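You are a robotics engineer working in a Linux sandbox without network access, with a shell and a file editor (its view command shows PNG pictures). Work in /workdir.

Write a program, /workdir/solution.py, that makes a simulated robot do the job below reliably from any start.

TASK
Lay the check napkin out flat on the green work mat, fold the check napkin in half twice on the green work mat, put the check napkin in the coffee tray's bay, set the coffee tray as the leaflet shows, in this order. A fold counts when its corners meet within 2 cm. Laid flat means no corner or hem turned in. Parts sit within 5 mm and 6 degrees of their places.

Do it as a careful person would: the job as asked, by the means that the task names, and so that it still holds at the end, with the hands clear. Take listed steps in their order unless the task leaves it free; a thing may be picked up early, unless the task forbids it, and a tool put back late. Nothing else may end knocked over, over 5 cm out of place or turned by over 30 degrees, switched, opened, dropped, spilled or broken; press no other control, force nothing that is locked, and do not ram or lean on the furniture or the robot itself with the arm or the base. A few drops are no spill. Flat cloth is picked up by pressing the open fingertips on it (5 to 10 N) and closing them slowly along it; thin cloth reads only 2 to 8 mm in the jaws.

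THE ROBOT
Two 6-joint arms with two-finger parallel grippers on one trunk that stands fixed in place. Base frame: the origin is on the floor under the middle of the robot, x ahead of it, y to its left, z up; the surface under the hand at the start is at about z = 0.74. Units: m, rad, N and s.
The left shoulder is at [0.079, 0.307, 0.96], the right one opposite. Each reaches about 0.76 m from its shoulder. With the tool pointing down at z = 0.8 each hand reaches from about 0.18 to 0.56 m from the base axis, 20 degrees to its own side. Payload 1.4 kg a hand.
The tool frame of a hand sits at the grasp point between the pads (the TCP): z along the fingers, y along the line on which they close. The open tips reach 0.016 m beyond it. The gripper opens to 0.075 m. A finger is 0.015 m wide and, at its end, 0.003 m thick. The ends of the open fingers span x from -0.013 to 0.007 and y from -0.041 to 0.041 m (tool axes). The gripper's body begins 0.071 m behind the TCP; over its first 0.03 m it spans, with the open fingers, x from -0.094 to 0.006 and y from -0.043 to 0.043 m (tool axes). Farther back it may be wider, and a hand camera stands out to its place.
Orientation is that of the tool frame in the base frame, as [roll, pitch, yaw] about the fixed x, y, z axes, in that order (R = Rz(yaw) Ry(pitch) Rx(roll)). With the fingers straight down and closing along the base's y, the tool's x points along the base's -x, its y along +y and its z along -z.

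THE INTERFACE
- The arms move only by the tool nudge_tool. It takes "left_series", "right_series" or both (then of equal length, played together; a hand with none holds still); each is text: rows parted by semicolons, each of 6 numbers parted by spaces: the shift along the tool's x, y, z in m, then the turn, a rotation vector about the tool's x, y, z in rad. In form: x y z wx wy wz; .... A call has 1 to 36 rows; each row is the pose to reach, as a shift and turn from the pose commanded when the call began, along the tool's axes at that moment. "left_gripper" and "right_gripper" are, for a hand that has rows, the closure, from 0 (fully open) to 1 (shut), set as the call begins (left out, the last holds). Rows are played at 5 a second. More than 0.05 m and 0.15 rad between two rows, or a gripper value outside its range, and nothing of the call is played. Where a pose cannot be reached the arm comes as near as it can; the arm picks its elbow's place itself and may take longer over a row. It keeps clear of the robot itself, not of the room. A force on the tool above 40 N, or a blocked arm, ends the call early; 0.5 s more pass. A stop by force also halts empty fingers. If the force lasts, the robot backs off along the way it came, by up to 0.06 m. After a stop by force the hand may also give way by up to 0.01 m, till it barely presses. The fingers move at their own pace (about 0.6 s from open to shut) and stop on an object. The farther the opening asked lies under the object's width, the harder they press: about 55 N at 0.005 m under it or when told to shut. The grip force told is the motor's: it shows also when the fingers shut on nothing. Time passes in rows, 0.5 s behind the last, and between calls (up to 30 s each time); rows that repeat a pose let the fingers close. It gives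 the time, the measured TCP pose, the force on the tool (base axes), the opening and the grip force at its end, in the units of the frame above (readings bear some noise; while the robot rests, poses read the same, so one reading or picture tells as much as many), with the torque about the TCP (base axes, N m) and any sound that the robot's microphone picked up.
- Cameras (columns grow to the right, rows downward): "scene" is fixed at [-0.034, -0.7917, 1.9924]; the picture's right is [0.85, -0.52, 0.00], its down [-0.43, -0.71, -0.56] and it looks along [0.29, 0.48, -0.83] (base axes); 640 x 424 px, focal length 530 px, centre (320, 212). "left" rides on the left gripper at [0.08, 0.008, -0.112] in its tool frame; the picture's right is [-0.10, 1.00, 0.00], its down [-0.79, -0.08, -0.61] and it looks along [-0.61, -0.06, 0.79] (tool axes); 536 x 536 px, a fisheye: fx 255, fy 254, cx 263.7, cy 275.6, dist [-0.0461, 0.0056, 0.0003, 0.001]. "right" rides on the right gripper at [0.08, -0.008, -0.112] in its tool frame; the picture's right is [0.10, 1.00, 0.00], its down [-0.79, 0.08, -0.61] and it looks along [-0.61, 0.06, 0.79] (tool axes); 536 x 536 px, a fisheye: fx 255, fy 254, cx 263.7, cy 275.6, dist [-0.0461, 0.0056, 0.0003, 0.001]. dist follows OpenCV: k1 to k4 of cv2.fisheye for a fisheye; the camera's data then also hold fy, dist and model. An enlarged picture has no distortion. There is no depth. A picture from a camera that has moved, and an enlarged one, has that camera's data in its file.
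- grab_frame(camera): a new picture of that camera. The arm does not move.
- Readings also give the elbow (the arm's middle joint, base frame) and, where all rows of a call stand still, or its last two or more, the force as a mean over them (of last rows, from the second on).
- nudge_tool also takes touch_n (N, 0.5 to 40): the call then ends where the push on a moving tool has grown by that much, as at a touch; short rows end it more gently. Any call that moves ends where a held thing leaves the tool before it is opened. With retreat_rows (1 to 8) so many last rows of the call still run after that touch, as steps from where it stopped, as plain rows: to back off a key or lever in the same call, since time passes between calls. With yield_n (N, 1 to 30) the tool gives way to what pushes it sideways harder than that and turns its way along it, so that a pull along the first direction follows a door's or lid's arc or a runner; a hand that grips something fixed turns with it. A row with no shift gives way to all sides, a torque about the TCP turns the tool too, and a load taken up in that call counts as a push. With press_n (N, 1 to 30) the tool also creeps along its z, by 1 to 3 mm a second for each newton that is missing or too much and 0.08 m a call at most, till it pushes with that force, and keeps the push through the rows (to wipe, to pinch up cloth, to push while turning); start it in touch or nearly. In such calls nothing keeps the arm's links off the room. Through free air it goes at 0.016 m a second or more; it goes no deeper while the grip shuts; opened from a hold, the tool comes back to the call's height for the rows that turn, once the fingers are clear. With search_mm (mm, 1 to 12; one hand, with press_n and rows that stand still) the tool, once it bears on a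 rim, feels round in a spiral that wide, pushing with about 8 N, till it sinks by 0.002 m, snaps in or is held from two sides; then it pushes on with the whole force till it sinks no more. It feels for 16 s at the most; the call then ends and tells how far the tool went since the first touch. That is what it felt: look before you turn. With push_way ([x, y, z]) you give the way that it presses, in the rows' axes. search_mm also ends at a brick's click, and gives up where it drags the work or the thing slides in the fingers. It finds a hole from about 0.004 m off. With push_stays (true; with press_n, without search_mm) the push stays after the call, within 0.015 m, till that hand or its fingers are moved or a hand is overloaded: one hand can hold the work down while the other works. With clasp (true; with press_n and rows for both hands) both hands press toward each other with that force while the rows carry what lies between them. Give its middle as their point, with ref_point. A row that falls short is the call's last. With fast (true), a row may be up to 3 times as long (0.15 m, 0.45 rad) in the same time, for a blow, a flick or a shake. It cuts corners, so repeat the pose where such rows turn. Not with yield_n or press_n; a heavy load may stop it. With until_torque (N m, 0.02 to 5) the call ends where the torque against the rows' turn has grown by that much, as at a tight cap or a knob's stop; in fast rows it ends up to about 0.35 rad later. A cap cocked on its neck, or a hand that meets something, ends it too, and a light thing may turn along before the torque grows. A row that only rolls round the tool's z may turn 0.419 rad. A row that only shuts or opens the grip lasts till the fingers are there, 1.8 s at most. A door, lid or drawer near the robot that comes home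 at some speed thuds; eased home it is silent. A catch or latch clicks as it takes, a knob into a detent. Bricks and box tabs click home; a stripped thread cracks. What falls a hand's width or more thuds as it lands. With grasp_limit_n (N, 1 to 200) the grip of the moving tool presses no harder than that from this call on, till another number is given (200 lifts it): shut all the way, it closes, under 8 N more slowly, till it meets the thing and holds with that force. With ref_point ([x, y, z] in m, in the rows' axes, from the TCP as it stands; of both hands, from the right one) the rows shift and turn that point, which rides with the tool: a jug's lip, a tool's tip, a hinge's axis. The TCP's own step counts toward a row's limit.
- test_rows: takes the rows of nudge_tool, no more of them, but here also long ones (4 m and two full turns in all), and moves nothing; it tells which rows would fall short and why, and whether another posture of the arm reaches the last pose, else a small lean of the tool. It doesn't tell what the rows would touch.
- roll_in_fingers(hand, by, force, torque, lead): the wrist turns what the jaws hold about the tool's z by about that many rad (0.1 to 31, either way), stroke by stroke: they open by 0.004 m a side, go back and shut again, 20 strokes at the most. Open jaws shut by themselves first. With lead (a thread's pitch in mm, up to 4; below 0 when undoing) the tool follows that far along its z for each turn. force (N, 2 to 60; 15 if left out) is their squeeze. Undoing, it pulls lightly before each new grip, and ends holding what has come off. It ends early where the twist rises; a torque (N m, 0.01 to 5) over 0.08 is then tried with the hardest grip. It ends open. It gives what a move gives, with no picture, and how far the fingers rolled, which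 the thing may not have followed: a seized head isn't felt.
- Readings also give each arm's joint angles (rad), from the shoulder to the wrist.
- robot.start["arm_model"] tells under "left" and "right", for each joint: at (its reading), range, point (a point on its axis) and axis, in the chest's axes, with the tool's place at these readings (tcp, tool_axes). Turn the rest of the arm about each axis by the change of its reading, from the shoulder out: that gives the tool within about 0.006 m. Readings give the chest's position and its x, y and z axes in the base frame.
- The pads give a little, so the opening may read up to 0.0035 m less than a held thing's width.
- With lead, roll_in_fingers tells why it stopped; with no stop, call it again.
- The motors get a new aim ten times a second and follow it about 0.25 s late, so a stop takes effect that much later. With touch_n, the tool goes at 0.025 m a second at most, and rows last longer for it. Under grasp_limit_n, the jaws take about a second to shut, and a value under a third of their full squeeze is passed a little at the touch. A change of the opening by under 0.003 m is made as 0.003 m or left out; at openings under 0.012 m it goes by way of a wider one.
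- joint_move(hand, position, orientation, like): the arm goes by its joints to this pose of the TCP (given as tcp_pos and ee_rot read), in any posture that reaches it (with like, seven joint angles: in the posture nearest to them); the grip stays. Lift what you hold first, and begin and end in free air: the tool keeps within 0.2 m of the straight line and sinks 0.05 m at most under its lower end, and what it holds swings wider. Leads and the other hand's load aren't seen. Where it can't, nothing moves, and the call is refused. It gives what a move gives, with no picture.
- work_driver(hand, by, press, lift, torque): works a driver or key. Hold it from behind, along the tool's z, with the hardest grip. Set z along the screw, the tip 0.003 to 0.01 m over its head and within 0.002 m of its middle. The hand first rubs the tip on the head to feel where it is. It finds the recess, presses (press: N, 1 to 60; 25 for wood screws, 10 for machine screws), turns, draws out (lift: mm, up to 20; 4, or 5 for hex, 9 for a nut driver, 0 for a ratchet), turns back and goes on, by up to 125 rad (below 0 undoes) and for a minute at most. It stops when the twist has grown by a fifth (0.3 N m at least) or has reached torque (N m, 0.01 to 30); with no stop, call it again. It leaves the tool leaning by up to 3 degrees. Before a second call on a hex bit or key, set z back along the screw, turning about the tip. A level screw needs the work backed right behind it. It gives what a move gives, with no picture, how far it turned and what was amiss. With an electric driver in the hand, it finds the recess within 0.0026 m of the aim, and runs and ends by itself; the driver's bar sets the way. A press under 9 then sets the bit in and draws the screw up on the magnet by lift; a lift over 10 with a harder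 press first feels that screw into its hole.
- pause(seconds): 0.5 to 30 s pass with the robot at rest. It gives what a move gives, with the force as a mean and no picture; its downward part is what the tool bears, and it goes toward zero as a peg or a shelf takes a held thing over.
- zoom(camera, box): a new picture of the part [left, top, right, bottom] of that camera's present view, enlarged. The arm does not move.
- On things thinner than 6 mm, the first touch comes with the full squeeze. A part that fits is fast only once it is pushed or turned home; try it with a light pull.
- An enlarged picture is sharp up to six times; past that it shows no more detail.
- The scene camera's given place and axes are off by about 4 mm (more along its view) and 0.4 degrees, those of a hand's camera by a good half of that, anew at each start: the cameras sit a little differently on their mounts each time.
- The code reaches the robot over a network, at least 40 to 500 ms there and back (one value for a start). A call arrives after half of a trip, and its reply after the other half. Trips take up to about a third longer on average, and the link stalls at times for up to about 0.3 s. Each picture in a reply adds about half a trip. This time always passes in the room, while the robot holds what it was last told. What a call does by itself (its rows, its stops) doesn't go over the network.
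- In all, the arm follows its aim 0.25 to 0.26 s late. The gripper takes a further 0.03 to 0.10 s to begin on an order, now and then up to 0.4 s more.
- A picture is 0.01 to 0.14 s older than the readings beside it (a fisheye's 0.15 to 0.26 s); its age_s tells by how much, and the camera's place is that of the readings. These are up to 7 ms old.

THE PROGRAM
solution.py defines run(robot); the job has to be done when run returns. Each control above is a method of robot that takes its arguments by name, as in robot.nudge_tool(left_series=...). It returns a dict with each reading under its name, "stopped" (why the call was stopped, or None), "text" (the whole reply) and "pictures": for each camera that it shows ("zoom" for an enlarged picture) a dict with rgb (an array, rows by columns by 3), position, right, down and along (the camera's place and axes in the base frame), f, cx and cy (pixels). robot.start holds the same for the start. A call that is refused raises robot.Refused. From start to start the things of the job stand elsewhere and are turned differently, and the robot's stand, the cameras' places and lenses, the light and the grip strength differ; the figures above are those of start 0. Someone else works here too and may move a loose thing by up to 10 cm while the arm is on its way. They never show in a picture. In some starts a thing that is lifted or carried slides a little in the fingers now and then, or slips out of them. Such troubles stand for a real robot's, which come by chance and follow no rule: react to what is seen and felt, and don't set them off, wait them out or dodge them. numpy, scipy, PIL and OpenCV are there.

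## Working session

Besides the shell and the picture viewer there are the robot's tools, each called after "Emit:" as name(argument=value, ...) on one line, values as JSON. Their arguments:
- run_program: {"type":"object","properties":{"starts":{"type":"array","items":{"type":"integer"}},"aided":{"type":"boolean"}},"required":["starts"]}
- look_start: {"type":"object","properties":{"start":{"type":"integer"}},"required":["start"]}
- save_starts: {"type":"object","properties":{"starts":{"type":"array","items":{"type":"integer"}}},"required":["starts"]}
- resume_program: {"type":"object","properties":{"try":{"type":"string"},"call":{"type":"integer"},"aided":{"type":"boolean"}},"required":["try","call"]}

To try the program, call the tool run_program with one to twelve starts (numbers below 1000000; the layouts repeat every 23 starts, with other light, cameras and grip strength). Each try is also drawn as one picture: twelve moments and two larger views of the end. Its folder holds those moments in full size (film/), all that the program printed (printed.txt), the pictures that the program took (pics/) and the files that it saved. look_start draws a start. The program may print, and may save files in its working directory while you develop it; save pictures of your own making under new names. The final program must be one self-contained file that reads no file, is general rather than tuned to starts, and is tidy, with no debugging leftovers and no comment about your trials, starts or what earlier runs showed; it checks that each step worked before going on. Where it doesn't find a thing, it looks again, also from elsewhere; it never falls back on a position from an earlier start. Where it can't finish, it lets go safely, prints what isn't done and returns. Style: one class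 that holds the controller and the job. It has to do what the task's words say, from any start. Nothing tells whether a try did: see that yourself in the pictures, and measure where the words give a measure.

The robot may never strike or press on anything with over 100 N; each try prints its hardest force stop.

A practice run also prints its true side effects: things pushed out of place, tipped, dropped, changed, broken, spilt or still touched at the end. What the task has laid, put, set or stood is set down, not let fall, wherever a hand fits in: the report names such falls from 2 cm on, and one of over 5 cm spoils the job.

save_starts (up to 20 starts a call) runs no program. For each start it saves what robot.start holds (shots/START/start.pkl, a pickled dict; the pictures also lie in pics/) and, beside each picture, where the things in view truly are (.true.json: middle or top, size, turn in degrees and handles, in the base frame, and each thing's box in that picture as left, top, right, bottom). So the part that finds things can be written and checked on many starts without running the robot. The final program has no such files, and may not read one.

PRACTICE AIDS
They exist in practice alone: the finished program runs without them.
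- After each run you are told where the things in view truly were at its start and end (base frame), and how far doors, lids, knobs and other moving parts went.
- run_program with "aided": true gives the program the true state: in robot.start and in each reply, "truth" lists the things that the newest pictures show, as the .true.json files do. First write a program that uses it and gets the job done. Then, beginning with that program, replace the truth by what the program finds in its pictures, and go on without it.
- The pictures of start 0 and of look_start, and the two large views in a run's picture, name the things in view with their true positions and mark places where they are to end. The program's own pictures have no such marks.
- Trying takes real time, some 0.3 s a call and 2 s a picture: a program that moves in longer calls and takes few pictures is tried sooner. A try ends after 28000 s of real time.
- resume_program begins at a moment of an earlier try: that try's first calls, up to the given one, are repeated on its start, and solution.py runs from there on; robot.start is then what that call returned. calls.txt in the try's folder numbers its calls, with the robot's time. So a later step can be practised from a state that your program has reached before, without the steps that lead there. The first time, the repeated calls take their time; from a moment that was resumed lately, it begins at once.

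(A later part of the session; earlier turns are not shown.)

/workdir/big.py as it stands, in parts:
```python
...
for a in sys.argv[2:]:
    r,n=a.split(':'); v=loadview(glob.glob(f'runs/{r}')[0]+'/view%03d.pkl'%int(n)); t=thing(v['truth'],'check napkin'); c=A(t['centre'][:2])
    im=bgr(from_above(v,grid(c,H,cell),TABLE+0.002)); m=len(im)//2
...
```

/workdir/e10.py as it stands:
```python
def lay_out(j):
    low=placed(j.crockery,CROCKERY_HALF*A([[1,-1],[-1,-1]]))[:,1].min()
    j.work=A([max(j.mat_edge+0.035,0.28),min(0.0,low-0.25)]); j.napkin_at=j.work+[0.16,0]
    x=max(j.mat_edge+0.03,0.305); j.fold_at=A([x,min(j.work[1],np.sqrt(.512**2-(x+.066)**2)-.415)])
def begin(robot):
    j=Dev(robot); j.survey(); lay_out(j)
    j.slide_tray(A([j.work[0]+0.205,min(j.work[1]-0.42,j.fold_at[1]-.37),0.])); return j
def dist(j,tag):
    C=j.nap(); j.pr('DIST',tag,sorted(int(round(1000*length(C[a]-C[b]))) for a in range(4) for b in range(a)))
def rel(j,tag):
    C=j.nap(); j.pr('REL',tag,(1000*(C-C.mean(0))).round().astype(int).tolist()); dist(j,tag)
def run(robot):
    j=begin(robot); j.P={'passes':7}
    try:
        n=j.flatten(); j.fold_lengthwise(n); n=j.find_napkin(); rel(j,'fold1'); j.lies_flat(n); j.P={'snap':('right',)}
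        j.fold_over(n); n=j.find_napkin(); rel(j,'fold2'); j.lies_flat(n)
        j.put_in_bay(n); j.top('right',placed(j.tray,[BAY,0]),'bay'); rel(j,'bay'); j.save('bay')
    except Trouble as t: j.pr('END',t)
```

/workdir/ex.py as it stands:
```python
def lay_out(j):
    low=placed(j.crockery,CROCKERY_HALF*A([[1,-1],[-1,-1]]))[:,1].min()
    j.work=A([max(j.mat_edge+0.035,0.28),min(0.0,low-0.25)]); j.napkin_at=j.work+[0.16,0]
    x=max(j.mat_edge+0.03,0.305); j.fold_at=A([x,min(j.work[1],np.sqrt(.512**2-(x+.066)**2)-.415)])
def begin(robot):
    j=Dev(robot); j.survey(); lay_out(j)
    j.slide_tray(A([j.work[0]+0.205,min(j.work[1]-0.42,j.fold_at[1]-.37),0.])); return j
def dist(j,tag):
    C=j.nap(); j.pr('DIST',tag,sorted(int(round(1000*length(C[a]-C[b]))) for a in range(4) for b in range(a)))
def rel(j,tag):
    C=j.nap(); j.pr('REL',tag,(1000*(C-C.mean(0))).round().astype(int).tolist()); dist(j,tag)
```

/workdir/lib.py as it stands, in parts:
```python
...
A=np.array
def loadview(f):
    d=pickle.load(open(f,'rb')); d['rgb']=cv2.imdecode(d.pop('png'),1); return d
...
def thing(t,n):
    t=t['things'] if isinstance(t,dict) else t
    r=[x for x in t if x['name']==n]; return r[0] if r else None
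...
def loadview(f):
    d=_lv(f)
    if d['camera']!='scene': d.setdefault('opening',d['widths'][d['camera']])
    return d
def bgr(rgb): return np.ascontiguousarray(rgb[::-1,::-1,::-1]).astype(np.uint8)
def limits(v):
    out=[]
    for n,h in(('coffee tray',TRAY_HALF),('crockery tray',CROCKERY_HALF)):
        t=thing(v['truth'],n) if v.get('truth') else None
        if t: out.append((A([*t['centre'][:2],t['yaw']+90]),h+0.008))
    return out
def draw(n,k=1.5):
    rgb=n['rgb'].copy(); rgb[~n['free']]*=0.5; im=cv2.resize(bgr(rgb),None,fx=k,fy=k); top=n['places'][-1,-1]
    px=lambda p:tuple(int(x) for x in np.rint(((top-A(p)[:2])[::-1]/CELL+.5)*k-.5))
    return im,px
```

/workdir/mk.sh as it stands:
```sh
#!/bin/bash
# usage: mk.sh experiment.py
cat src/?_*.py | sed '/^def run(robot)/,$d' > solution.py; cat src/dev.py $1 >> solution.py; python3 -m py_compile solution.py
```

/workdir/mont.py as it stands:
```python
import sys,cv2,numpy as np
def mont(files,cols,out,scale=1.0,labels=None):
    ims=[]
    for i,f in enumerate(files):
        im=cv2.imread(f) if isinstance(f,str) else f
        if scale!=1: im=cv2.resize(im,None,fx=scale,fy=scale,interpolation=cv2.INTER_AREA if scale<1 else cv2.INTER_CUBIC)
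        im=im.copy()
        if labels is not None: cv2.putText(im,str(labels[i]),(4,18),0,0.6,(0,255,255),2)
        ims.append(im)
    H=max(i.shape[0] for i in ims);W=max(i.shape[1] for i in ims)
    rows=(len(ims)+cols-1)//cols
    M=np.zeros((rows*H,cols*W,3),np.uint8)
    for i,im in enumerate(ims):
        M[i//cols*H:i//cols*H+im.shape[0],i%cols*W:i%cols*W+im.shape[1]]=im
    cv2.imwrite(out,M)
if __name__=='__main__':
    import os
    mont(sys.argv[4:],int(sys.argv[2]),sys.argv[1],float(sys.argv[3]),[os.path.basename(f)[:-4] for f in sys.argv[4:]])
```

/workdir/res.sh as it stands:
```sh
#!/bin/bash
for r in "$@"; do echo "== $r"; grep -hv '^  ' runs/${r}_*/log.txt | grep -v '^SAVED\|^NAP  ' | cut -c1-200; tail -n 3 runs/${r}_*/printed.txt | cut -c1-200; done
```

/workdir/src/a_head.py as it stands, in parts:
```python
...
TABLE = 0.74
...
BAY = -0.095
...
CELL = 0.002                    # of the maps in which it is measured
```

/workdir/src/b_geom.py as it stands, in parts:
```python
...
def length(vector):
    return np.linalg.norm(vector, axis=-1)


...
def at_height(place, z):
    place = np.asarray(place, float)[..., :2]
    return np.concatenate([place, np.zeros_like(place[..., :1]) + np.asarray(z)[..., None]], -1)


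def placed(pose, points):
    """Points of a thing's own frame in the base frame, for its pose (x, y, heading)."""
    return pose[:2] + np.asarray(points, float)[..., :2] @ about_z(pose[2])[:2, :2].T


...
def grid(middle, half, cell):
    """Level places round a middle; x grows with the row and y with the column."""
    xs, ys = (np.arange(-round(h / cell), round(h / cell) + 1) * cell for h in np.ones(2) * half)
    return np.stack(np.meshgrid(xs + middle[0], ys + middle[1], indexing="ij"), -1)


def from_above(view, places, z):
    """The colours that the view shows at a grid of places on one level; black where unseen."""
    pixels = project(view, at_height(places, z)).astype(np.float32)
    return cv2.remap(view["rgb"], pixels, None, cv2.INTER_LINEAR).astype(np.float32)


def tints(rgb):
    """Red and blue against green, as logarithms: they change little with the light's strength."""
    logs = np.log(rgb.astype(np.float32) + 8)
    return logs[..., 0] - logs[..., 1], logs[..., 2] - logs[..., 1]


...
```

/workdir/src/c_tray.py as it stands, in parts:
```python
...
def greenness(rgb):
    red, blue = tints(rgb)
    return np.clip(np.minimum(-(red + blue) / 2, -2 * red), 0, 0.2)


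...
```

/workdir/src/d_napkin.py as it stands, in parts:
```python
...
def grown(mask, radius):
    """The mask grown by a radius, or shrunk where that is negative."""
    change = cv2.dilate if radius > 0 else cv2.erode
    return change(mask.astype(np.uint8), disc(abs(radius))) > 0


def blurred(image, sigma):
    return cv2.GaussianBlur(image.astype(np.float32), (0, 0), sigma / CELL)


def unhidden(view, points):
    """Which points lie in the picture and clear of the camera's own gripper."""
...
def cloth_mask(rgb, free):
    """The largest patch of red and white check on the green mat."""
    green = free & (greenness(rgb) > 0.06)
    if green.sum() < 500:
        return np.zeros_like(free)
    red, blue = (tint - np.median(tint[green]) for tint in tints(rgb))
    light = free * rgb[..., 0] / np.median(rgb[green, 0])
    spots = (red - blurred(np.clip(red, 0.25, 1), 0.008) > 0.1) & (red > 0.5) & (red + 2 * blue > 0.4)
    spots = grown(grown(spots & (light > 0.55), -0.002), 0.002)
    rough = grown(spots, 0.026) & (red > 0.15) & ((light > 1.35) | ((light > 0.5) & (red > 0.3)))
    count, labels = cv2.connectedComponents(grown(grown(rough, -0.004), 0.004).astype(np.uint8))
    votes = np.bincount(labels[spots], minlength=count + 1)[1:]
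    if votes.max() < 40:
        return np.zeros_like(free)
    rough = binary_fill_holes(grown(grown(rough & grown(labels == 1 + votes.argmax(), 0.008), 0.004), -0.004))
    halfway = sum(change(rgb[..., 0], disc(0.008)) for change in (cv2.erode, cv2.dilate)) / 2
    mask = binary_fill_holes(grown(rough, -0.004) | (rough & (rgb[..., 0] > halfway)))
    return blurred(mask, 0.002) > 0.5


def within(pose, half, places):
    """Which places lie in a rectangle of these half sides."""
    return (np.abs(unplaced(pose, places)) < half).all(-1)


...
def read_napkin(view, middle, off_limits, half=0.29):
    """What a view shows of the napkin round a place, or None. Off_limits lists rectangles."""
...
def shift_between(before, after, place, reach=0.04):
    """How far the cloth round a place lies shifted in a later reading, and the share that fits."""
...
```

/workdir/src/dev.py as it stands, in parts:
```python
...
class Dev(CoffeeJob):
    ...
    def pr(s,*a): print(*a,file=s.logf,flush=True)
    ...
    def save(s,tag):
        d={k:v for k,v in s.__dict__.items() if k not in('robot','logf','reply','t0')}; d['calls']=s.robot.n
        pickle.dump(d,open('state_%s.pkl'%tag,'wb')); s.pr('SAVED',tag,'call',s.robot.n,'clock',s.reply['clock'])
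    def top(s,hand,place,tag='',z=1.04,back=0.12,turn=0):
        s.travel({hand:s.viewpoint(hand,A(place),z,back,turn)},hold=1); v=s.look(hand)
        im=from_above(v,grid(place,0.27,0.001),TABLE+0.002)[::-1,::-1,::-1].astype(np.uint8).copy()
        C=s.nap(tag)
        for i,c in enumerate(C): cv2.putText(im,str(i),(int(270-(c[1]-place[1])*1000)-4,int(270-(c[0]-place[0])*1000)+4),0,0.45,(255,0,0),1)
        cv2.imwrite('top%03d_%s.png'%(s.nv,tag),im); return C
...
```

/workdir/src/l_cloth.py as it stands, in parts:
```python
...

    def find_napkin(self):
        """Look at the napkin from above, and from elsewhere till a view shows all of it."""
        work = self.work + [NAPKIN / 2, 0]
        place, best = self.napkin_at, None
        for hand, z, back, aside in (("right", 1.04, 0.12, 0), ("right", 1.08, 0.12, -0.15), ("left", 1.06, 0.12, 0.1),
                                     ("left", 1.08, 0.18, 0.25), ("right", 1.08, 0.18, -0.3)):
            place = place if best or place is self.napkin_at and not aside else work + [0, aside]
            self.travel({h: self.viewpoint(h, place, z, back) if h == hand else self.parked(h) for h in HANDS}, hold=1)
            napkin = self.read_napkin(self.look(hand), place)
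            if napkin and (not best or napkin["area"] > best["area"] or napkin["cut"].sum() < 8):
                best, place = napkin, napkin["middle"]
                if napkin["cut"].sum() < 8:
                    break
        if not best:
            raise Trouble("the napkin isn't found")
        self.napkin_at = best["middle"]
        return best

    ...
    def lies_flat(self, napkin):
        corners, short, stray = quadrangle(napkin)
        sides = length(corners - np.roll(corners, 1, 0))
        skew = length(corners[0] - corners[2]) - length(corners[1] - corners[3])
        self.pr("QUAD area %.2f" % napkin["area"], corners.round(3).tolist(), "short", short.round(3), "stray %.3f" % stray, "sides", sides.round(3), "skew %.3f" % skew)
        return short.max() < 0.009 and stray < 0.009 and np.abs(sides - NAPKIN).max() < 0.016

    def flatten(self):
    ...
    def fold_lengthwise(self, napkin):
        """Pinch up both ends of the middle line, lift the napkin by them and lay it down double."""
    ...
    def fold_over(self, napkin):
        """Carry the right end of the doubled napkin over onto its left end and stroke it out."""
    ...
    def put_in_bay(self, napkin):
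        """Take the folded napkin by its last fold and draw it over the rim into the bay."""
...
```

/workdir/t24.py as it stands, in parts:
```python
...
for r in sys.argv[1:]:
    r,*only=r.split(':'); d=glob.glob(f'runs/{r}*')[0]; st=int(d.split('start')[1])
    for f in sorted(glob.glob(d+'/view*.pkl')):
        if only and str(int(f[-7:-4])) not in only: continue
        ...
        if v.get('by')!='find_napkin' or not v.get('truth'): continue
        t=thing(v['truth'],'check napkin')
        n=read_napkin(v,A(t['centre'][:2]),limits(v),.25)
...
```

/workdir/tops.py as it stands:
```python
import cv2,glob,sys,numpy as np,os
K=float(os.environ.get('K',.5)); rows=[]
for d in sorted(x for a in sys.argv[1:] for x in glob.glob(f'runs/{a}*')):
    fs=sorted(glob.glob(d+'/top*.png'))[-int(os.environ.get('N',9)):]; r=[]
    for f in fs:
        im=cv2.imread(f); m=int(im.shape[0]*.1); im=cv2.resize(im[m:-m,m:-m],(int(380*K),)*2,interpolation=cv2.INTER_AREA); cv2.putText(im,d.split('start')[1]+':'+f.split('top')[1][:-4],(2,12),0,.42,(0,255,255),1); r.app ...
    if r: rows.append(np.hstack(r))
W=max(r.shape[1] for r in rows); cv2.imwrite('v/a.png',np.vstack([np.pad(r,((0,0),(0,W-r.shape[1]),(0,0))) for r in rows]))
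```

View /workdir/v/a.png

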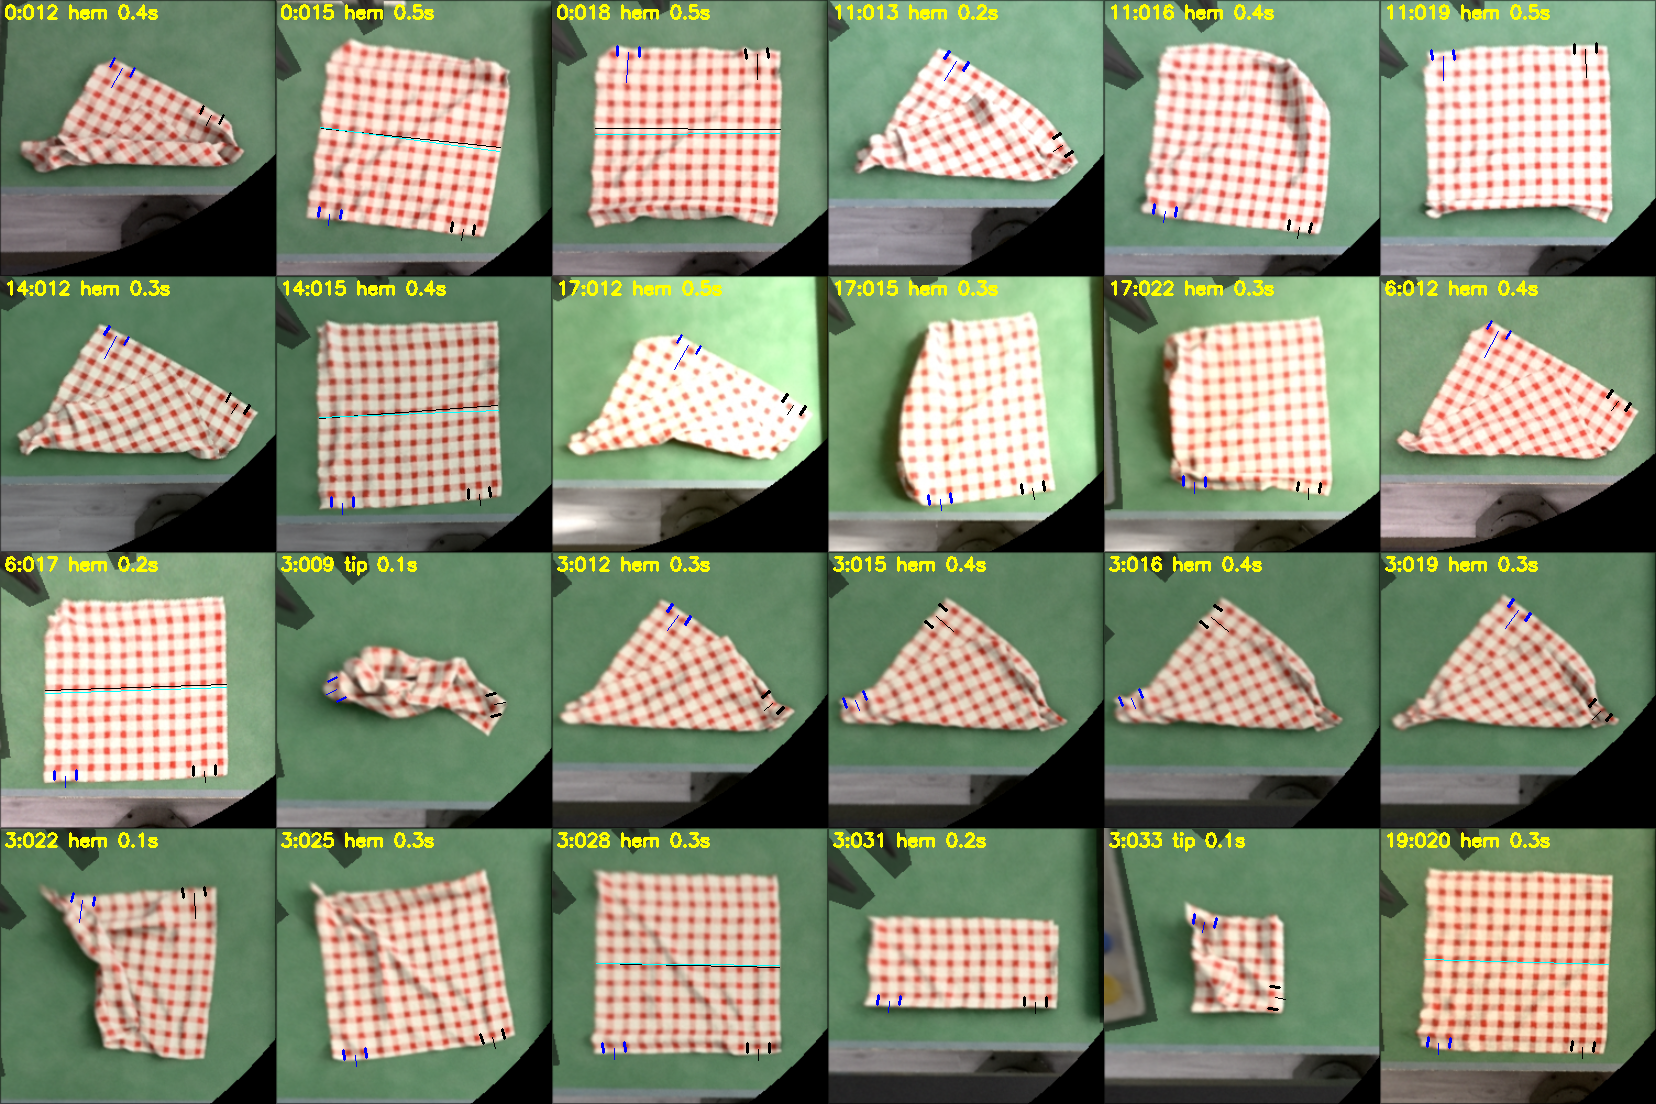

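```bash
cd /workdir && cat > t25.py <<'E'
from lib import *
import sys,time
ims=[];names=[]
for d in sorted(x for r in sys.argv[1:] for x in glob.glob(f'runs/{r}*')):
    old=[l.split(None,2)[2].strip() for l in open(d+'/log.txt') if l.startswith('SHIFT')]; k=0; out=[]
    for f in sorted(glob.glob(d+'/view*.pkl')):
        v=loadview(f)
        if v['by']=='find_napkin':
            t=thing(v['truth'],'check napkin'); n=read_napkin(v,A(t['centre'][:2]),limits(v),.29)
        if v['by']=='refined':
            p=v['hand'][0][:2]; c=read_napkin(v,p,limits(v),.25); t0=time.time()
            sh,fit=shift_between(n,c,p) if c else (np.zeros(2),0)
            o=old[k].replace('[','').replace(']','').split(); k+=1; o=A([float(x) for x in o])
            out.append('%s%s %s %.2f|%s'%(f[-6:-4],v['camera'][0],(sh*1000).round().astype(int).tolist(),fit,(o[:2]*1000).round().astype(int).tolist()))
            if fit<.88 or length(sh-o[:2])>.005:
                im=bgr(from_above(v,grid(p,.25,CELL),TABLE)) ; 
                if c: im=draw(c,1)[0]; im[(c['mask']&~grown(c['mask'],-.002))[::-1,::-1]]=(255,0,0)
                ims.append(im); names.append(d[-7:]+':'+f[-6:-4])
    print(d[5:],'; '.join(out))
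if ims: mont(ims[:18],6,'v/a.png',1,names[:18])
E
python3 t25.py 064
```

```text
064_start0 10l [-21, -11] 0.85|[-20, -10]; 11r [2, -2] 0.96|[1, -2]; 13l [-2, -9] 0.98|[-2, -9]; 14r [0, -1] 0.97|[-1, -1]; 16l [2, -9] 0.97|[1, -10]; 17r [0, -4] 0.98|[2, -4]; 19l [-2, -7] 0.98|[-2, -7]; 20r [4, -3] 0.98|[4, -3]; 22l [2, -10] 0.97|[2, -10]; 23r [2, -4] 0.98|[2, -4]; 25l [-3, -9] 0.97|[-2, -9]; 26r [4, -2] 0.97|[5, -2]; 28l [3, -10] 0.97|[2, -10]; 29r [2, -4] 0.98|[2, -4]
064_start11 11l [-21, -12] 0.82|[-23, -13]; 12r [3, 3] 0.97|[2, 3]; 14l [-7, -1] 0.97|[-8, -2]; 15r [1, -1] 0.98|[1, 0]; 17l [-1, -5] 0.98|[0, -4]; 18r [2, -1] 0.98|[2, 0]; 20l [-7, -1] 0.96|[-7, -2]; 21r [4, -1] 0.98|[4, 0]; 23l [0, -6] 0.98|[0, -5]; 24r [2, 0] 0.98|[2, 0]; 26l [-6, -2] 0.97|[-7, -1]; 27r [5, 2] 0.98|[6, 1]; 29l [-4, -2] 0.97|[-5, -3]; 30r [3, 0] 0.98|[1, 0]; 32r [-10, -3] 0.98|[-9, -4]; 33r [-3, 0] 0.98|[-1, -1]; 35r [-3, 0] 0.98|[-1, 0]
064_start14 10l [-16, -13] 0.86|[-17, -13]; 11r [0, -2] 0.96|[2, -2]; 13l [-1, -7] 0.98|[0, -7]; 14r [0, -6] 0.97|[0, -6]; 16l [0, -10] 0.97|[-1, -10]; 17r [2, -4] 0.98|[1, -5]; 19r [-1, -3] 0.98|[-1, -2]; 20r [-1, -6] 0.98|[-2, -7]; 22r [-2, -5] 0.98|[-2, -6]
064_start17 10l [-9, -7] 0.89|[-10, -6]; 11r [-2, 3] 0.95|[-1, 3]; 13l [-1, -9] 0.98|[0, -9]; 14r [-1, -4] 0.97|[0, -4]; 16l [-6, -5] 0.96|[-6, -3]; 17r [0, 0] 0.00|[0, 0]; 20l [-8, -4] 0.95|[-6, -3]; 21r [-3, 0] 0.98|[-2, 0]; 24l [-3, -13] 0.95|[-4, -8]; 25r [5, -3] 0.97|[4, -2]
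064_start6 10l [-22, -6] 0.86|[-22, -8]; 11r [-2, 0] 0.96|[-3, 0]; 13l [27, -22] 0.97|[27, -20]; 15l [6, -7] 0.98|[7, -6]; 16r [1, -8] 0.97|[0, -6]; 18l [-2, -8] 0.98|[-1, -8]; 19r [-2, -6] 0.99|[-3, -6]; 21l [2, -6] 0.98|[2, -6]; 22r [1, -3] 0.98|[2, -4]; 24l [0, -8] 0.97|[0, -7]; 25r [-3, -8] 0.98|[-2, -6]; 27l [4, -4] 0.98|[2, -4]; 28r [1, -5] 0.98|[0, -4]
```

View /workdir/v/a.png

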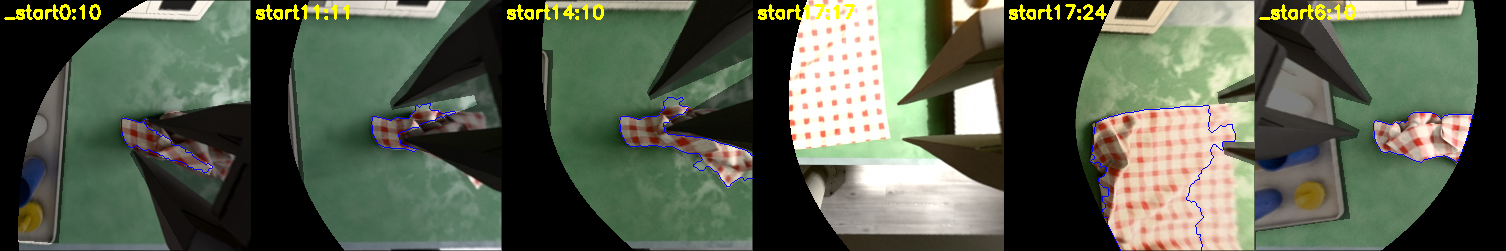

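```bash
cd /workdir && cat > t26.py <<'E'
from lib import *
import sys
ims=[]
for a in sys.argv[1:]:
    r,n=a.split(':'); v=loadview(glob.glob(f'runs/{r}')[0]+'/view%03d.pkl'%int(n)); p=v['hand'][0][:2]
    places=grid(p,.25,CELL); rgb=from_above(v,places,TABLE+.002); free=unhidden(v,at_height(places,TABLE))
    for pose,s in limits(v): free&=~within(pose,s,places)
    green = free & (greenness(rgb) > 0.06); print(green.sum(),np.median(rgb[green],0))
    red, blue = (tint - np.median(tint[green]) for tint in tints(rgb))
    light = free * rgb[..., 0] / np.median(rgb[green, 0])
    spots = (red - blurred(np.clip(red, 0.25, 1), 0.008) > 0.1) & (red > 0.5) & (red + 2 * blue > 0.4)
    g=lambda x:np.repeat(np.clip(x*255,0,255)[::-1,::-1,None],3,2).astype(np.uint8)
    ims+=[cv2.resize(v['rgb'][...,::-1],(251,251)),bgr(rgb*(.5+.5*free[...,None])),g(red),g(light/2),g(spots*1.),g(cloth_mask(rgb,free)*1.)]
mont(ims,6,'v/a.png',1,['']*len(ims))
E
python3 t26.py 064_start17:17 064_start17:24 064_start17:21
```

```text
7995 [198. 250. 189.]
15783 [146. 174. 126.]
8071 [177. 225. 169.]
```

View /workdir/v/a.png

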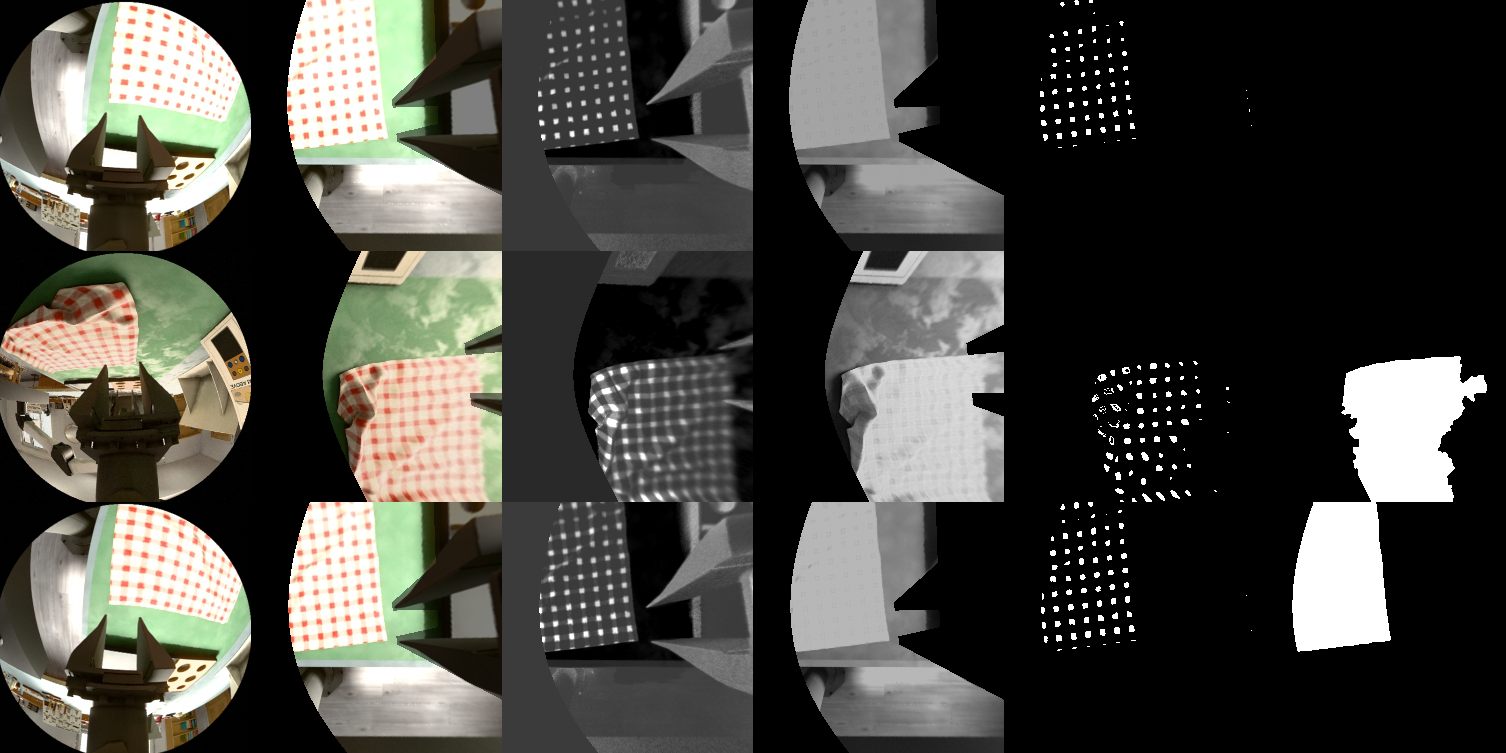

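```bash
cd /workdir && python3 - <<'E'
p='src/d_napkin.py'; s=open(p).read()
s=s.replace('''    rough = grown(spots, 0.026) & (red > 0.15) & ((light > 1.35) | ((light > 0.5) & (red > 0.3)))
''','''    white = (light > 1.35) | (free & (rgb[..., 0] > 245))
    rough = grown(spots, 0.026) & (red > 0.12) & (white | ((light > 0.5) & (red > 0.3)))
''')
open(p,'w').write(s)
E
python3 t25.py 064_start17; cat > e.py <<'E'
def run(robot):
    j=begin(robot); j.P={'passes':5}
    try:
        n=j.flatten(); j.fold_lengthwise(n); n=j.find_napkin(); rel(j,'fold1'); j.lies_flat(n); j.P={'snap':('right',)}
        j.fold_over(n); n=j.find_napkin(); rel(j,'fold2'); j.lies_flat(n); j.P={}
        j.put_in_bay(n); j.top('right',placed(j.tray,[BAY,0]),'bay'); rel(j,'bay'); j.save('bay')
    except Trouble as t: j.pr('END',t); j.find_napkin()
E
cat ex.py e.py > e10.py; ./mk.sh e10.py
```

```text
064_start17 10l [-9, -7] 0.89|[-10, -6]; 11r [-2, 3] 0.95|[-1, 3]; 13l [-1, -9] 0.98|[0, -9]; 14r [-1, -4] 0.97|[0, -4]; 16l [-6, -5] 0.96|[-6, -3]; 17r [-2, -2] 0.98|[0, 0]; 20l [-8, -4] 0.95|[-6, -3]; 21r [-3, 0] 0.98|[-2, 0]; 24l [-3, -13] 0.95|[-4, -8]; 25r [5, -3] 0.97|[4, -2]
```

Emit:
run_program(starts=[0,6,11,17,3], aided=true)

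```text
start 0: the program ran to its end; ended at 268 s after 162 calls; force stops 0; side effects: none; picture: runs/065_start0/film.png
truly, at the start (base frame, m): check napkin middle [0.481, -0.065, 0.763], its own corners [[0.52, 0.063, 0.743], [0.489, -0.054, 0.74], [0.372, -0.16, 0.741], [0.527, -0.074, 0.751]], 20% lying open; coffee tray's bay top [0.476, -0.371, 0.746], turned -75.0 degrees; coffee tray middle [0.567, -0.346, 0.75], turned -75.0 degrees; blue coffee beaker middle [0.34, 0.325, 0.771], turned -94.0 degrees; blue coffee beaker middle [0.419, 0.234, 0.771], turned -94.0 degrees; cream pourer middle [0.504, 0.229, 0.778], turned -94.0 degrees; small tumbler middle [0.51, 0.313, 0.782], turned -94.0 degrees; small tumbler middle [0.589, 0.223, 0.782], turned -94.0 degrees; yellow sugar pot middle [0.425, 0.319, 0.77], turned -94.0 degrees; sugar pot lid middle [0.335, 0.24, 0.759], turned -94.0 degrees; crockery tray middle [0.465, 0.274, 0.746], turned -94.0 degrees
truly, at the end (base frame, m): check napkin middle [0.401, -0.077, 0.747], its own corners [[0.53, -0.076, 0.741], [0.32, 0.115, 0.742], [0.506, -0.085, 0.745], [0.33, -0.266, 0.741]], 44% lying open; green work mat top [0.52, -0.05, 0.74], turned 0.0 degrees; coffee tray's bay top [0.413, -0.491, 0.746], turned -88.0 degrees; coffee tray middle [0.508, -0.488, 0.75], turned -88.0 degrees; blue coffee beaker middle [0.34, 0.325, 0.771], turned -94.0 degrees; blue coffee beaker middle [0.419, 0.234, 0.771], turned -94.0 degrees; cream pourer middle [0.504, 0.229, 0.778], turned -94.0 degrees; small tumbler middle [0.51, 0.313, 0.782], turned -94.0 degrees; small tumbler middle [0.589, 0.223, 0.782], turned -94.0 degrees; yellow sugar pot middle [0.425, 0.319, 0.77], turned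 -94.0 degrees; sugar pot lid middle [0.335, 0.24, 0.759], turned -94.0 degrees; crockery tray middle [0.465, 0.274, 0.746], turned -94.0 degrees

start 6: the program ran to its end; ended at 231 s after 149 calls; force stops 0; side effects: none; picture: runs/065_start6/film.png
truly, at the start (base frame, m): check napkin middle [0.481, -0.065, 0.763], its own corners [[0.52, 0.063, 0.743], [0.489, -0.054, 0.74], [0.372, -0.16, 0.741], [0.527, -0.074, 0.751]], 20% lying open; green work mat top [0.52, -0.05, 0.74], turned 0.0 degrees; coffee tray's bay top [0.478, -0.372, 0.746], turned -104.0 degrees; coffee tray middle [0.57, -0.395, 0.75], turned -104.0 degrees; blue coffee beaker middle [0.364, 0.262, 0.771], turned -82.0 degrees; blue coffee beaker middle [0.459, 0.189, 0.771], turned -82.0 degrees; cream pourer middle [0.543, 0.2, 0.778], turned -82.0 degrees; small tumbler middle [0.532, 0.285, 0.782], turned -82.0 degrees; small tumbler middle [0.628, 0.212, 0.782], turned -82.0 degrees; yellow sugar pot middle [0.448, 0.273, 0.77], turned -82.0 degrees; sugar pot lid middle [0.375, 0.178, 0.759], turned -82.0 degrees; crockery tray middle [0.496, 0.237, 0.746], turned -82.0 degrees
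truly, at the end (base frame, m): check napkin middle [0.404, -0.536, 0.752], its own corners [[0.47, -0.438, 0.749], [0.472, -0.448, 0.751], [0.469, -0.444, 0.755], [0.477, -0.478, 0.759]], 25% lying open; green work mat top [0.52, -0.05, 0.74], turned 0.0 degrees; coffee tray's bay top [0.398, -0.549, 0.746], turned -88.0 degrees; coffee tray middle [0.493, -0.546, 0.75], turned -88.0 degrees; blue coffee beaker middle [0.364, 0.262, 0.771], turned -82.0 degrees; blue coffee beaker middle [0.459, 0.189, 0.771], turned -82.0 degrees; cream pourer middle [0.543, 0.2, 0.778], turned -82.0 degrees; small tumbler middle [0.532, 0.285, 0.782], turned -82.0 degrees; small tumbler middle [0.628, 0.212, 0.782], turned -82.0 degrees; yellow sugar pot middle [0.448, 0.273, 0.77], turned -82.0 degrees; sugar pot lid middle [0.375, 0.178, 0.759], turned -82.0 degrees; crockery tray middle [0.496, 0.237, 0.746], turned -82.0 degrees

start 11: the program crashed; ended at 216 s after 121 calls; force stops 0; side effects: none; picture: runs/065_start11/film.png
truly, at the start (base frame, m): check napkin middle [0.481, 0.135, 0.763], its own corners [[0.52, 0.263, 0.743], [0.489, 0.146, 0.74], [0.372, 0.04, 0.741], [0.527, 0.126, 0.751]], 20% lying open; coffee tray's bay top [0.445, -0.223, 0.746], turned -86.0 degrees; coffee tray middle [0.539, -0.217, 0.75], turned -86.0 degrees; blue coffee beaker middle [0.324, 0.537, 0.771], turned -85.0 degrees; blue coffee beaker middle [0.417, 0.46, 0.771], turned -85.0 degrees; cream pourer middle [0.501, 0.468, 0.778], turned -85.0 degrees; small tumbler middle [0.494, 0.552, 0.782], turned -85.0 degrees; small tumbler middle [0.586, 0.475, 0.782], turned -85.0 degrees; yellow sugar pot middle [0.409, 0.544, 0.77], turned -85.0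 degrees; sugar pot lid middle [0.332, 0.452, 0.759], turned -85.0 degrees; crockery tray middle [0.455, 0.506, 0.746], turned -85.0 degrees
truly, at the end (base frame, m): check napkin middle [0.466, -0.001, 0.746], its own corners [[0.628, 0.122, 0.741], [0.607, -0.127, 0.741], [0.283, -0.133, 0.741], [0.364, 0.026, 0.742]], 64% lying open; green work mat top [0.52, 0.15, 0.74], turned 0.0 degrees; coffee tray's bay top [0.404, -0.427, 0.746], turned -88.0 degrees; coffee tray middle [0.499, -0.424, 0.75], turned -88.0 degrees; blue coffee beaker middle [0.324, 0.537, 0.771], turned -85.0 degrees; blue coffee beaker middle [0.417, 0.46, 0.771], turned -85.0 degrees; cream pourer middle [0.501, 0.468, 0.778], turned -85.0 degrees; small tumbler middle [0.494, 0.552, 0.782], turned -85.0 degrees; small tumbler middle [0.586, 0.475, 0.782], turned -85.0 degrees; yellow sugar pot middle [0.409, 0.544, 0.77], turned -85.0 degrees; sugar pot lid middle [0.332, 0.452, 0.759], turned -85.0 degrees
nd) for hand in HANDS})
    ~~~~~~~~~^^^^^^^^^^^^^^^^^^^^^^^^^^^^^^^^^^^^^^^^^^^^^
  File "solution.py", line 627, in move
    self.play({hand: joints + joints[-1:] * (count - len(joints))
    ~~~~~~~~~^^^^^^^^^^^^^^^^^^^^^^^^^^^^^^^^^^^^^^^^^^^^^^^^^^^^
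               for hand, joints in series.items()}, opening, **options)
               ^^^^^^^^^^^^^^^^^^^^^^^^^^^^^^^^^^^^^^^^^^^^^^^^^^^^^^^^
  File "solution.py", line 1238, in play
    try: CoffeeJob.play(s,series,opening,**o)
         ~~~~~~~~~~~~~~^^^^^^^^^^^^^^^^^^^^^^
  File "solution.py", line 658, in play
    raise Trouble(self.reply["stopped"] or "an arm fell short")
<run_path>.Trouble: an arm fell short

During handling of the above exception, another exception occurred:

Traceback (most recent call last):
  File "solution.py", line 1314, in run
    except Trouble as t: j.pr('END',t); j.find_napkin()
                                        ~~~~~~~~~~~~~^^
  File "solution.py", line 1277, in find_napkin
    n=CoffeeJob.find_napkin(s); C=s.nap('look')
  File "solution.py", line 929, in find_napkin
    self.travel({h: self.viewpoint(h, place, z, back) if h == hand else self.parked(h) for h in HANDS}, hold=1)
    ~~~~~~~~~~~^^^^^^^^^^^^^^^^^^^^^^^^^^^^^^^^^^^^^^^^^^^^^^^^^^^^^^^^^^^^^^^^^^^^^^^^^^^^^^^^^^^^^^^^^^^^^^^^
  File "solution.py", line 686, in travel
    self.move({hand: [self.raised(hand, height), (at_height(tip, max(tip[2], height)), axes), (tip, axes)]
    ~~~~~~~~~^^^^^^^^^^^^^^^^^^^^^^^^^^^^^^^^^^^^^^^^^^^^^^^^^^^^^^^^^^^^^^^^^^^^^^^^^^^^^^^^^^^^^^^^^^^^^
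  File "solution.py", line 627, in move
    self.play({hand: joints + joints[-1:] * (count - len(joints))
    ~~~~~~~~~^^^^^^^^^^^^^^^^^^^^^^^^^^^^^^^^^^^^^^^^^^^^^^^^^^^^
  File "solution.py", line 1238, in play
    try: CoffeeJob.play(s,series,opening,**o)
         ~~~~~~~~~~~~~~^^^^^^^^^^^^^^^^^^^^^^
  File "solution.py", line 658, in play
    raise Trouble(self.reply["stopped"] or "an arm fell short")
<run_path>.Trouble: an arm fell short

start 17: the program ran to its end; ended at 230 s after 159 calls; force stops 0; side effects: none; picture: runs/065_start17/film.png
truly, at the start (base frame, m): check napkin middle [0.47, -0.014, 0.759], its own corners [[0.5, 0.118, 0.741], [0.49, -0.004, 0.74], [0.372, -0.095, 0.749], [0.499, -0.02, 0.778]], 22% lying open; green work mat top [0.52, 0.0, 0.74], turned 0.0 degrees; coffee tray's bay top [0.519, -0.213, 0.746], turned -89.0 degrees; coffee tray middle [0.614, -0.212, 0.75], turned -89.0 degrees; blue coffee beaker middle [0.322, 0.309, 0.771], turned -86.0 degrees; blue coffee beaker middle [0.412, 0.23, 0.771], turned -86.0 degrees; cream pourer middle [0.497, 0.235, 0.778], turned -86.0 degrees; small tumbler middle [0.491, 0.32, 0.782], turned -86.0 degrees; small tumbler middle [0.581, 0.24, 0.782], turned -86.0 degrees; yellow sugar pot middle [0.407, 0.315, 0.77], turned -86.0 degrees; sugar pot lid middle [0.327, 0.225, 0.759], turned -86.0 degrees; crockery tray middle [0.452, 0.275, 0.746], turned -86.0 degrees
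truly, at the end (base frame, m): check napkin middle [0.401, -0.072, 0.747], its own corners [[0.323, 0.118, 0.741], [0.553, -0.049, 0.741], [0.33, -0.279, 0.741], [0.505, -0.102, 0.743]], 42% lying open; green work mat top [0.52, 0.0, 0.74], turned 0.0 degrees; coffee tray's bay top [0.407, -0.494, 0.746], turned -88.0 degrees; coffee tray middle [0.502, -0.492, 0.75], turned -88.0 degrees; blue coffee beaker middle [0.322, 0.309, 0.771], turned -86.0 degrees; blue coffee beaker middle [0.412, 0.23, 0.771], turned -86.0 degrees; cream pourer middle [0.497, 0.235, 0.778], turned -86.0 degrees; small tumbler middle [0.491, 0.32, 0.782], turned -86.0 degrees; small tumbler middle [0.581, 0.24, 0.782], turned -86.0 degrees; yellow sugar pot middle [0.407, 0.315, 0.77], turned -86.0 degrees; sugar pot lid middle [0.327, 0.225, 0.759], turned -86.0 degrees; crockery tray middle [0.452, 0.275, 0.746], turned -86.0 degrees

start 3: the program ran to its end; ended at 268 s after 160 calls; force stops 0; side effects: none; picture: runs/065_start3/film.png
truly, at the start (base frame, m): check napkin middle [0.425, 0.035, 0.762], its own corners [[0.462, 0.161, 0.741], [0.439, 0.046, 0.74], [0.321, -0.051, 0.747], [0.468, 0.016, 0.775]], 21% lying open; green work mat top [0.47, 0.05, 0.74], turned 0.0 degrees; coffee tray's bay top [0.346, -0.141, 0.746], turned -94.0 degrees; coffee tray middle [0.441, -0.147, 0.75], turned -94.0 degrees; blue coffee beaker middle [0.29, 0.402, 0.771], turned -78.0 degrees; blue coffee beaker middle [0.391, 0.337, 0.771], turned -78.0 degrees; cream pourer middle [0.474, 0.356, 0.778], turned -78.0 degrees; small tumbler middle [0.456, 0.439, 0.782], turned -78.0 degrees; small tumbler middle [0.557, 0.374, 0.782], turned -78.0 degrees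; yellow sugar pot middle [0.373, 0.42, 0.77], turned -78.0 degrees; sugar pot lid middle [0.308, 0.319, 0.759], turned -78.0 degrees; crockery tray middle [0.423, 0.388, 0.746], turned -78.0 degrees
truly, at the end (base frame, m): check napkin middle [0.428, 0.012, 0.742], its own corners [[0.265, 0.181, 0.741], [0.573, 0.134, 0.741], [0.593, -0.137, 0.751], [0.27, -0.152, 0.741]], 95% lying open; green work mat top [0.47, 0.05, 0.74], turned 0.0 degrees; coffee tray's bay top [0.382, -0.432, 0.746], turned -89.0 degrees; coffee tray middle [0.477, -0.431, 0.75], turned -89.0 degrees; blue coffee beaker middle [0.29, 0.402, 0.771], turned -78.0 degrees; blue coffee beaker middle [0.391, 0.337, 0.771], turned -78.0 degrees; cream pourer middle [0.474, 0.356, 0.778], turned -78.0 degrees; small tumbler middle [0.456, 0.439, 0.782], turned -78.0 degrees; small tumbler middle [0.557, 0.374, 0.782], turned -78.0 degrees; yellow sugar pot middle [0.373, 0.42, 0.77], turned -78.0 degrees; sugar pot lid middle [0.308, 0.319, 0.759], turned -78.0 degrees; crockery tray middle [0.423, 0.388, 0.746], turned -78.0 degrees
```

```bash
cd /workdir; python3 tops.py 065; grep -h 'TROUBLE\|FAILED\|END\|REL\|DIST\|SPAN\|^W \|  hem' runs/065_start11/log.txt | cut -c1-260;  grep -h 'TROUBLE\|FAILED\|END\|REL\|DIST' runs/065_start{0,3,6,17}/log.txt | cut -c1-260
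```

```text
W [0.0023, 0.0023]
SPAN 0.34404595551555184 0.3409962613838507
  hem 63 11 [(array([0.493, 0.007]), -35, 15), (array([ 0.396, -0.14 ]), -44, 0)]
  hem 54 12 [(array([0.492, 0.006]), -35, 15), (array([ 0.37 , -0.168]), -53, 0)]
  hem 49 12 [(array([0.492, 0.006]), -35, 15), (array([ 0.368, -0.169]), -54, 0)]
  hem 46 12 [(array([0.355, 0.175]), 21, 0), (array([0.486, 0.057]), 52, 25)]
  hem 28 12 [(array([0.35 , 0.184]), 19, 0), (array([0.488, 0.055]), 53, 25)]
TROUBLE an arm fell short [('right hand out of reach, approached as far as the arm can', 'row 1 (row 1: the arm would meet the other arm; short by 0.024 m and 0.052 rad)')]
FAILED an arm fell short
  hem 59 81 [(array([ 0.489, -0.001]), -38, 15), (array([ 0.389, -0.148]), -44, 0)]
  hem 51 12 [(array([0.354, 0.177]), 18, 0), (array([0.483, 0.048]), 50, 25)]
  hem 41 12 [(array([0.357, 0.173]), 18, 0), (array([0.483, 0.048]), 50, 25)]
W [0.0017, 0.0017]
SPAN 0.1551904207600435 0.14826218062452798
  hem 52 3 [(array([0.337, 0.064]), -23, 0), (array([ 0.296, -0.095]), -3, 0)]
  hem 47 86 [(array([0.622, 0.102]), 14, 35), (array([ 0.602, -0.09 ]), 4, 35)]
  hem 34 86 [(array([0.621, 0.1  ]), 14, 35), (array([ 0.602, -0.089]), 4, 35)]
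TROUBLE an arm fell short [('left hand out of reach, approached as far as the arm can', 'row 12 (row 12: the arm would meet the other arm; short by 0.016 m and 0.035 rad)')]
FAILED an arm fell short
TROUBLE an arm fell short [('right hand out of reach, approached as far as the arm can', 'row 1 (row 1: the arm would meet the other arm; short by 0.019 m and 0.017 rad)')]
END an arm fell short
TROUBLE an arm fell short [('right hand out of reach, approached as far as the arm can', 'row 1 (row 1: the arm would meet the other arm; short by 0.022 m and 0.017 rad)')]
FAILED a pinch came up empty
TROUBLE an arm fell short [('left hand out of reach, approached as far as the arm can', 'row 1 (row 1: the arm would meet the other arm; short by 0.021 m and 0.035 rad)')]
FAILED an arm fell short
END the napkin doesn't lie flat
TROUBLE an arm fell short [('right hand out of reach, approached as far as the arm can', 'row 1 (row 1: the arm would meet the other arm; short by 0.005 m and 0.0 rad)')]
FAILED an arm fell short
FAILED a pinch came up empty
TROUBLE an arm fell short [('left hand out of reach, approached as far as the arm can', "row 1 (row 1: the arm can't take that pose from this posture; short by 0.0 m and 0.087 rad)"), ('right hand out of reach, approached as far as the arm can', "row 1 (row 1:
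FAILED an arm fell short
END the napkin doesn't lie flat
REL fold1 [[-1, 169, -1], [0, 163, 1], [2, -171, 0], [0, -160, -1]]
DIST fold1 [6, 11, 323, 329, 334, 340]
REL fold2 [[-1, 6, -6], [1, 1, -3], [-1, 9, 4], [1, -17, 6]]
DIST fold2 [6, 10, 11, 20, 26, 26]
REL bay [[-2, 14, -4], [0, 4, -2], [-3, 8, 2], [5, -26, 6]]
DIST bay [6, 9, 10, 31, 35, 42]
FAILED a pinch came up empty
TROUBLE an arm fell short [('left hand out of reach, approached as far as the arm can', 'row 1 (row 1: the arm would meet the other arm; short by 0.02 m and 0.035 rad)')]
FAILED an arm fell short
FAILED a pinch came up empty
END the napkin doesn't lie flat
```

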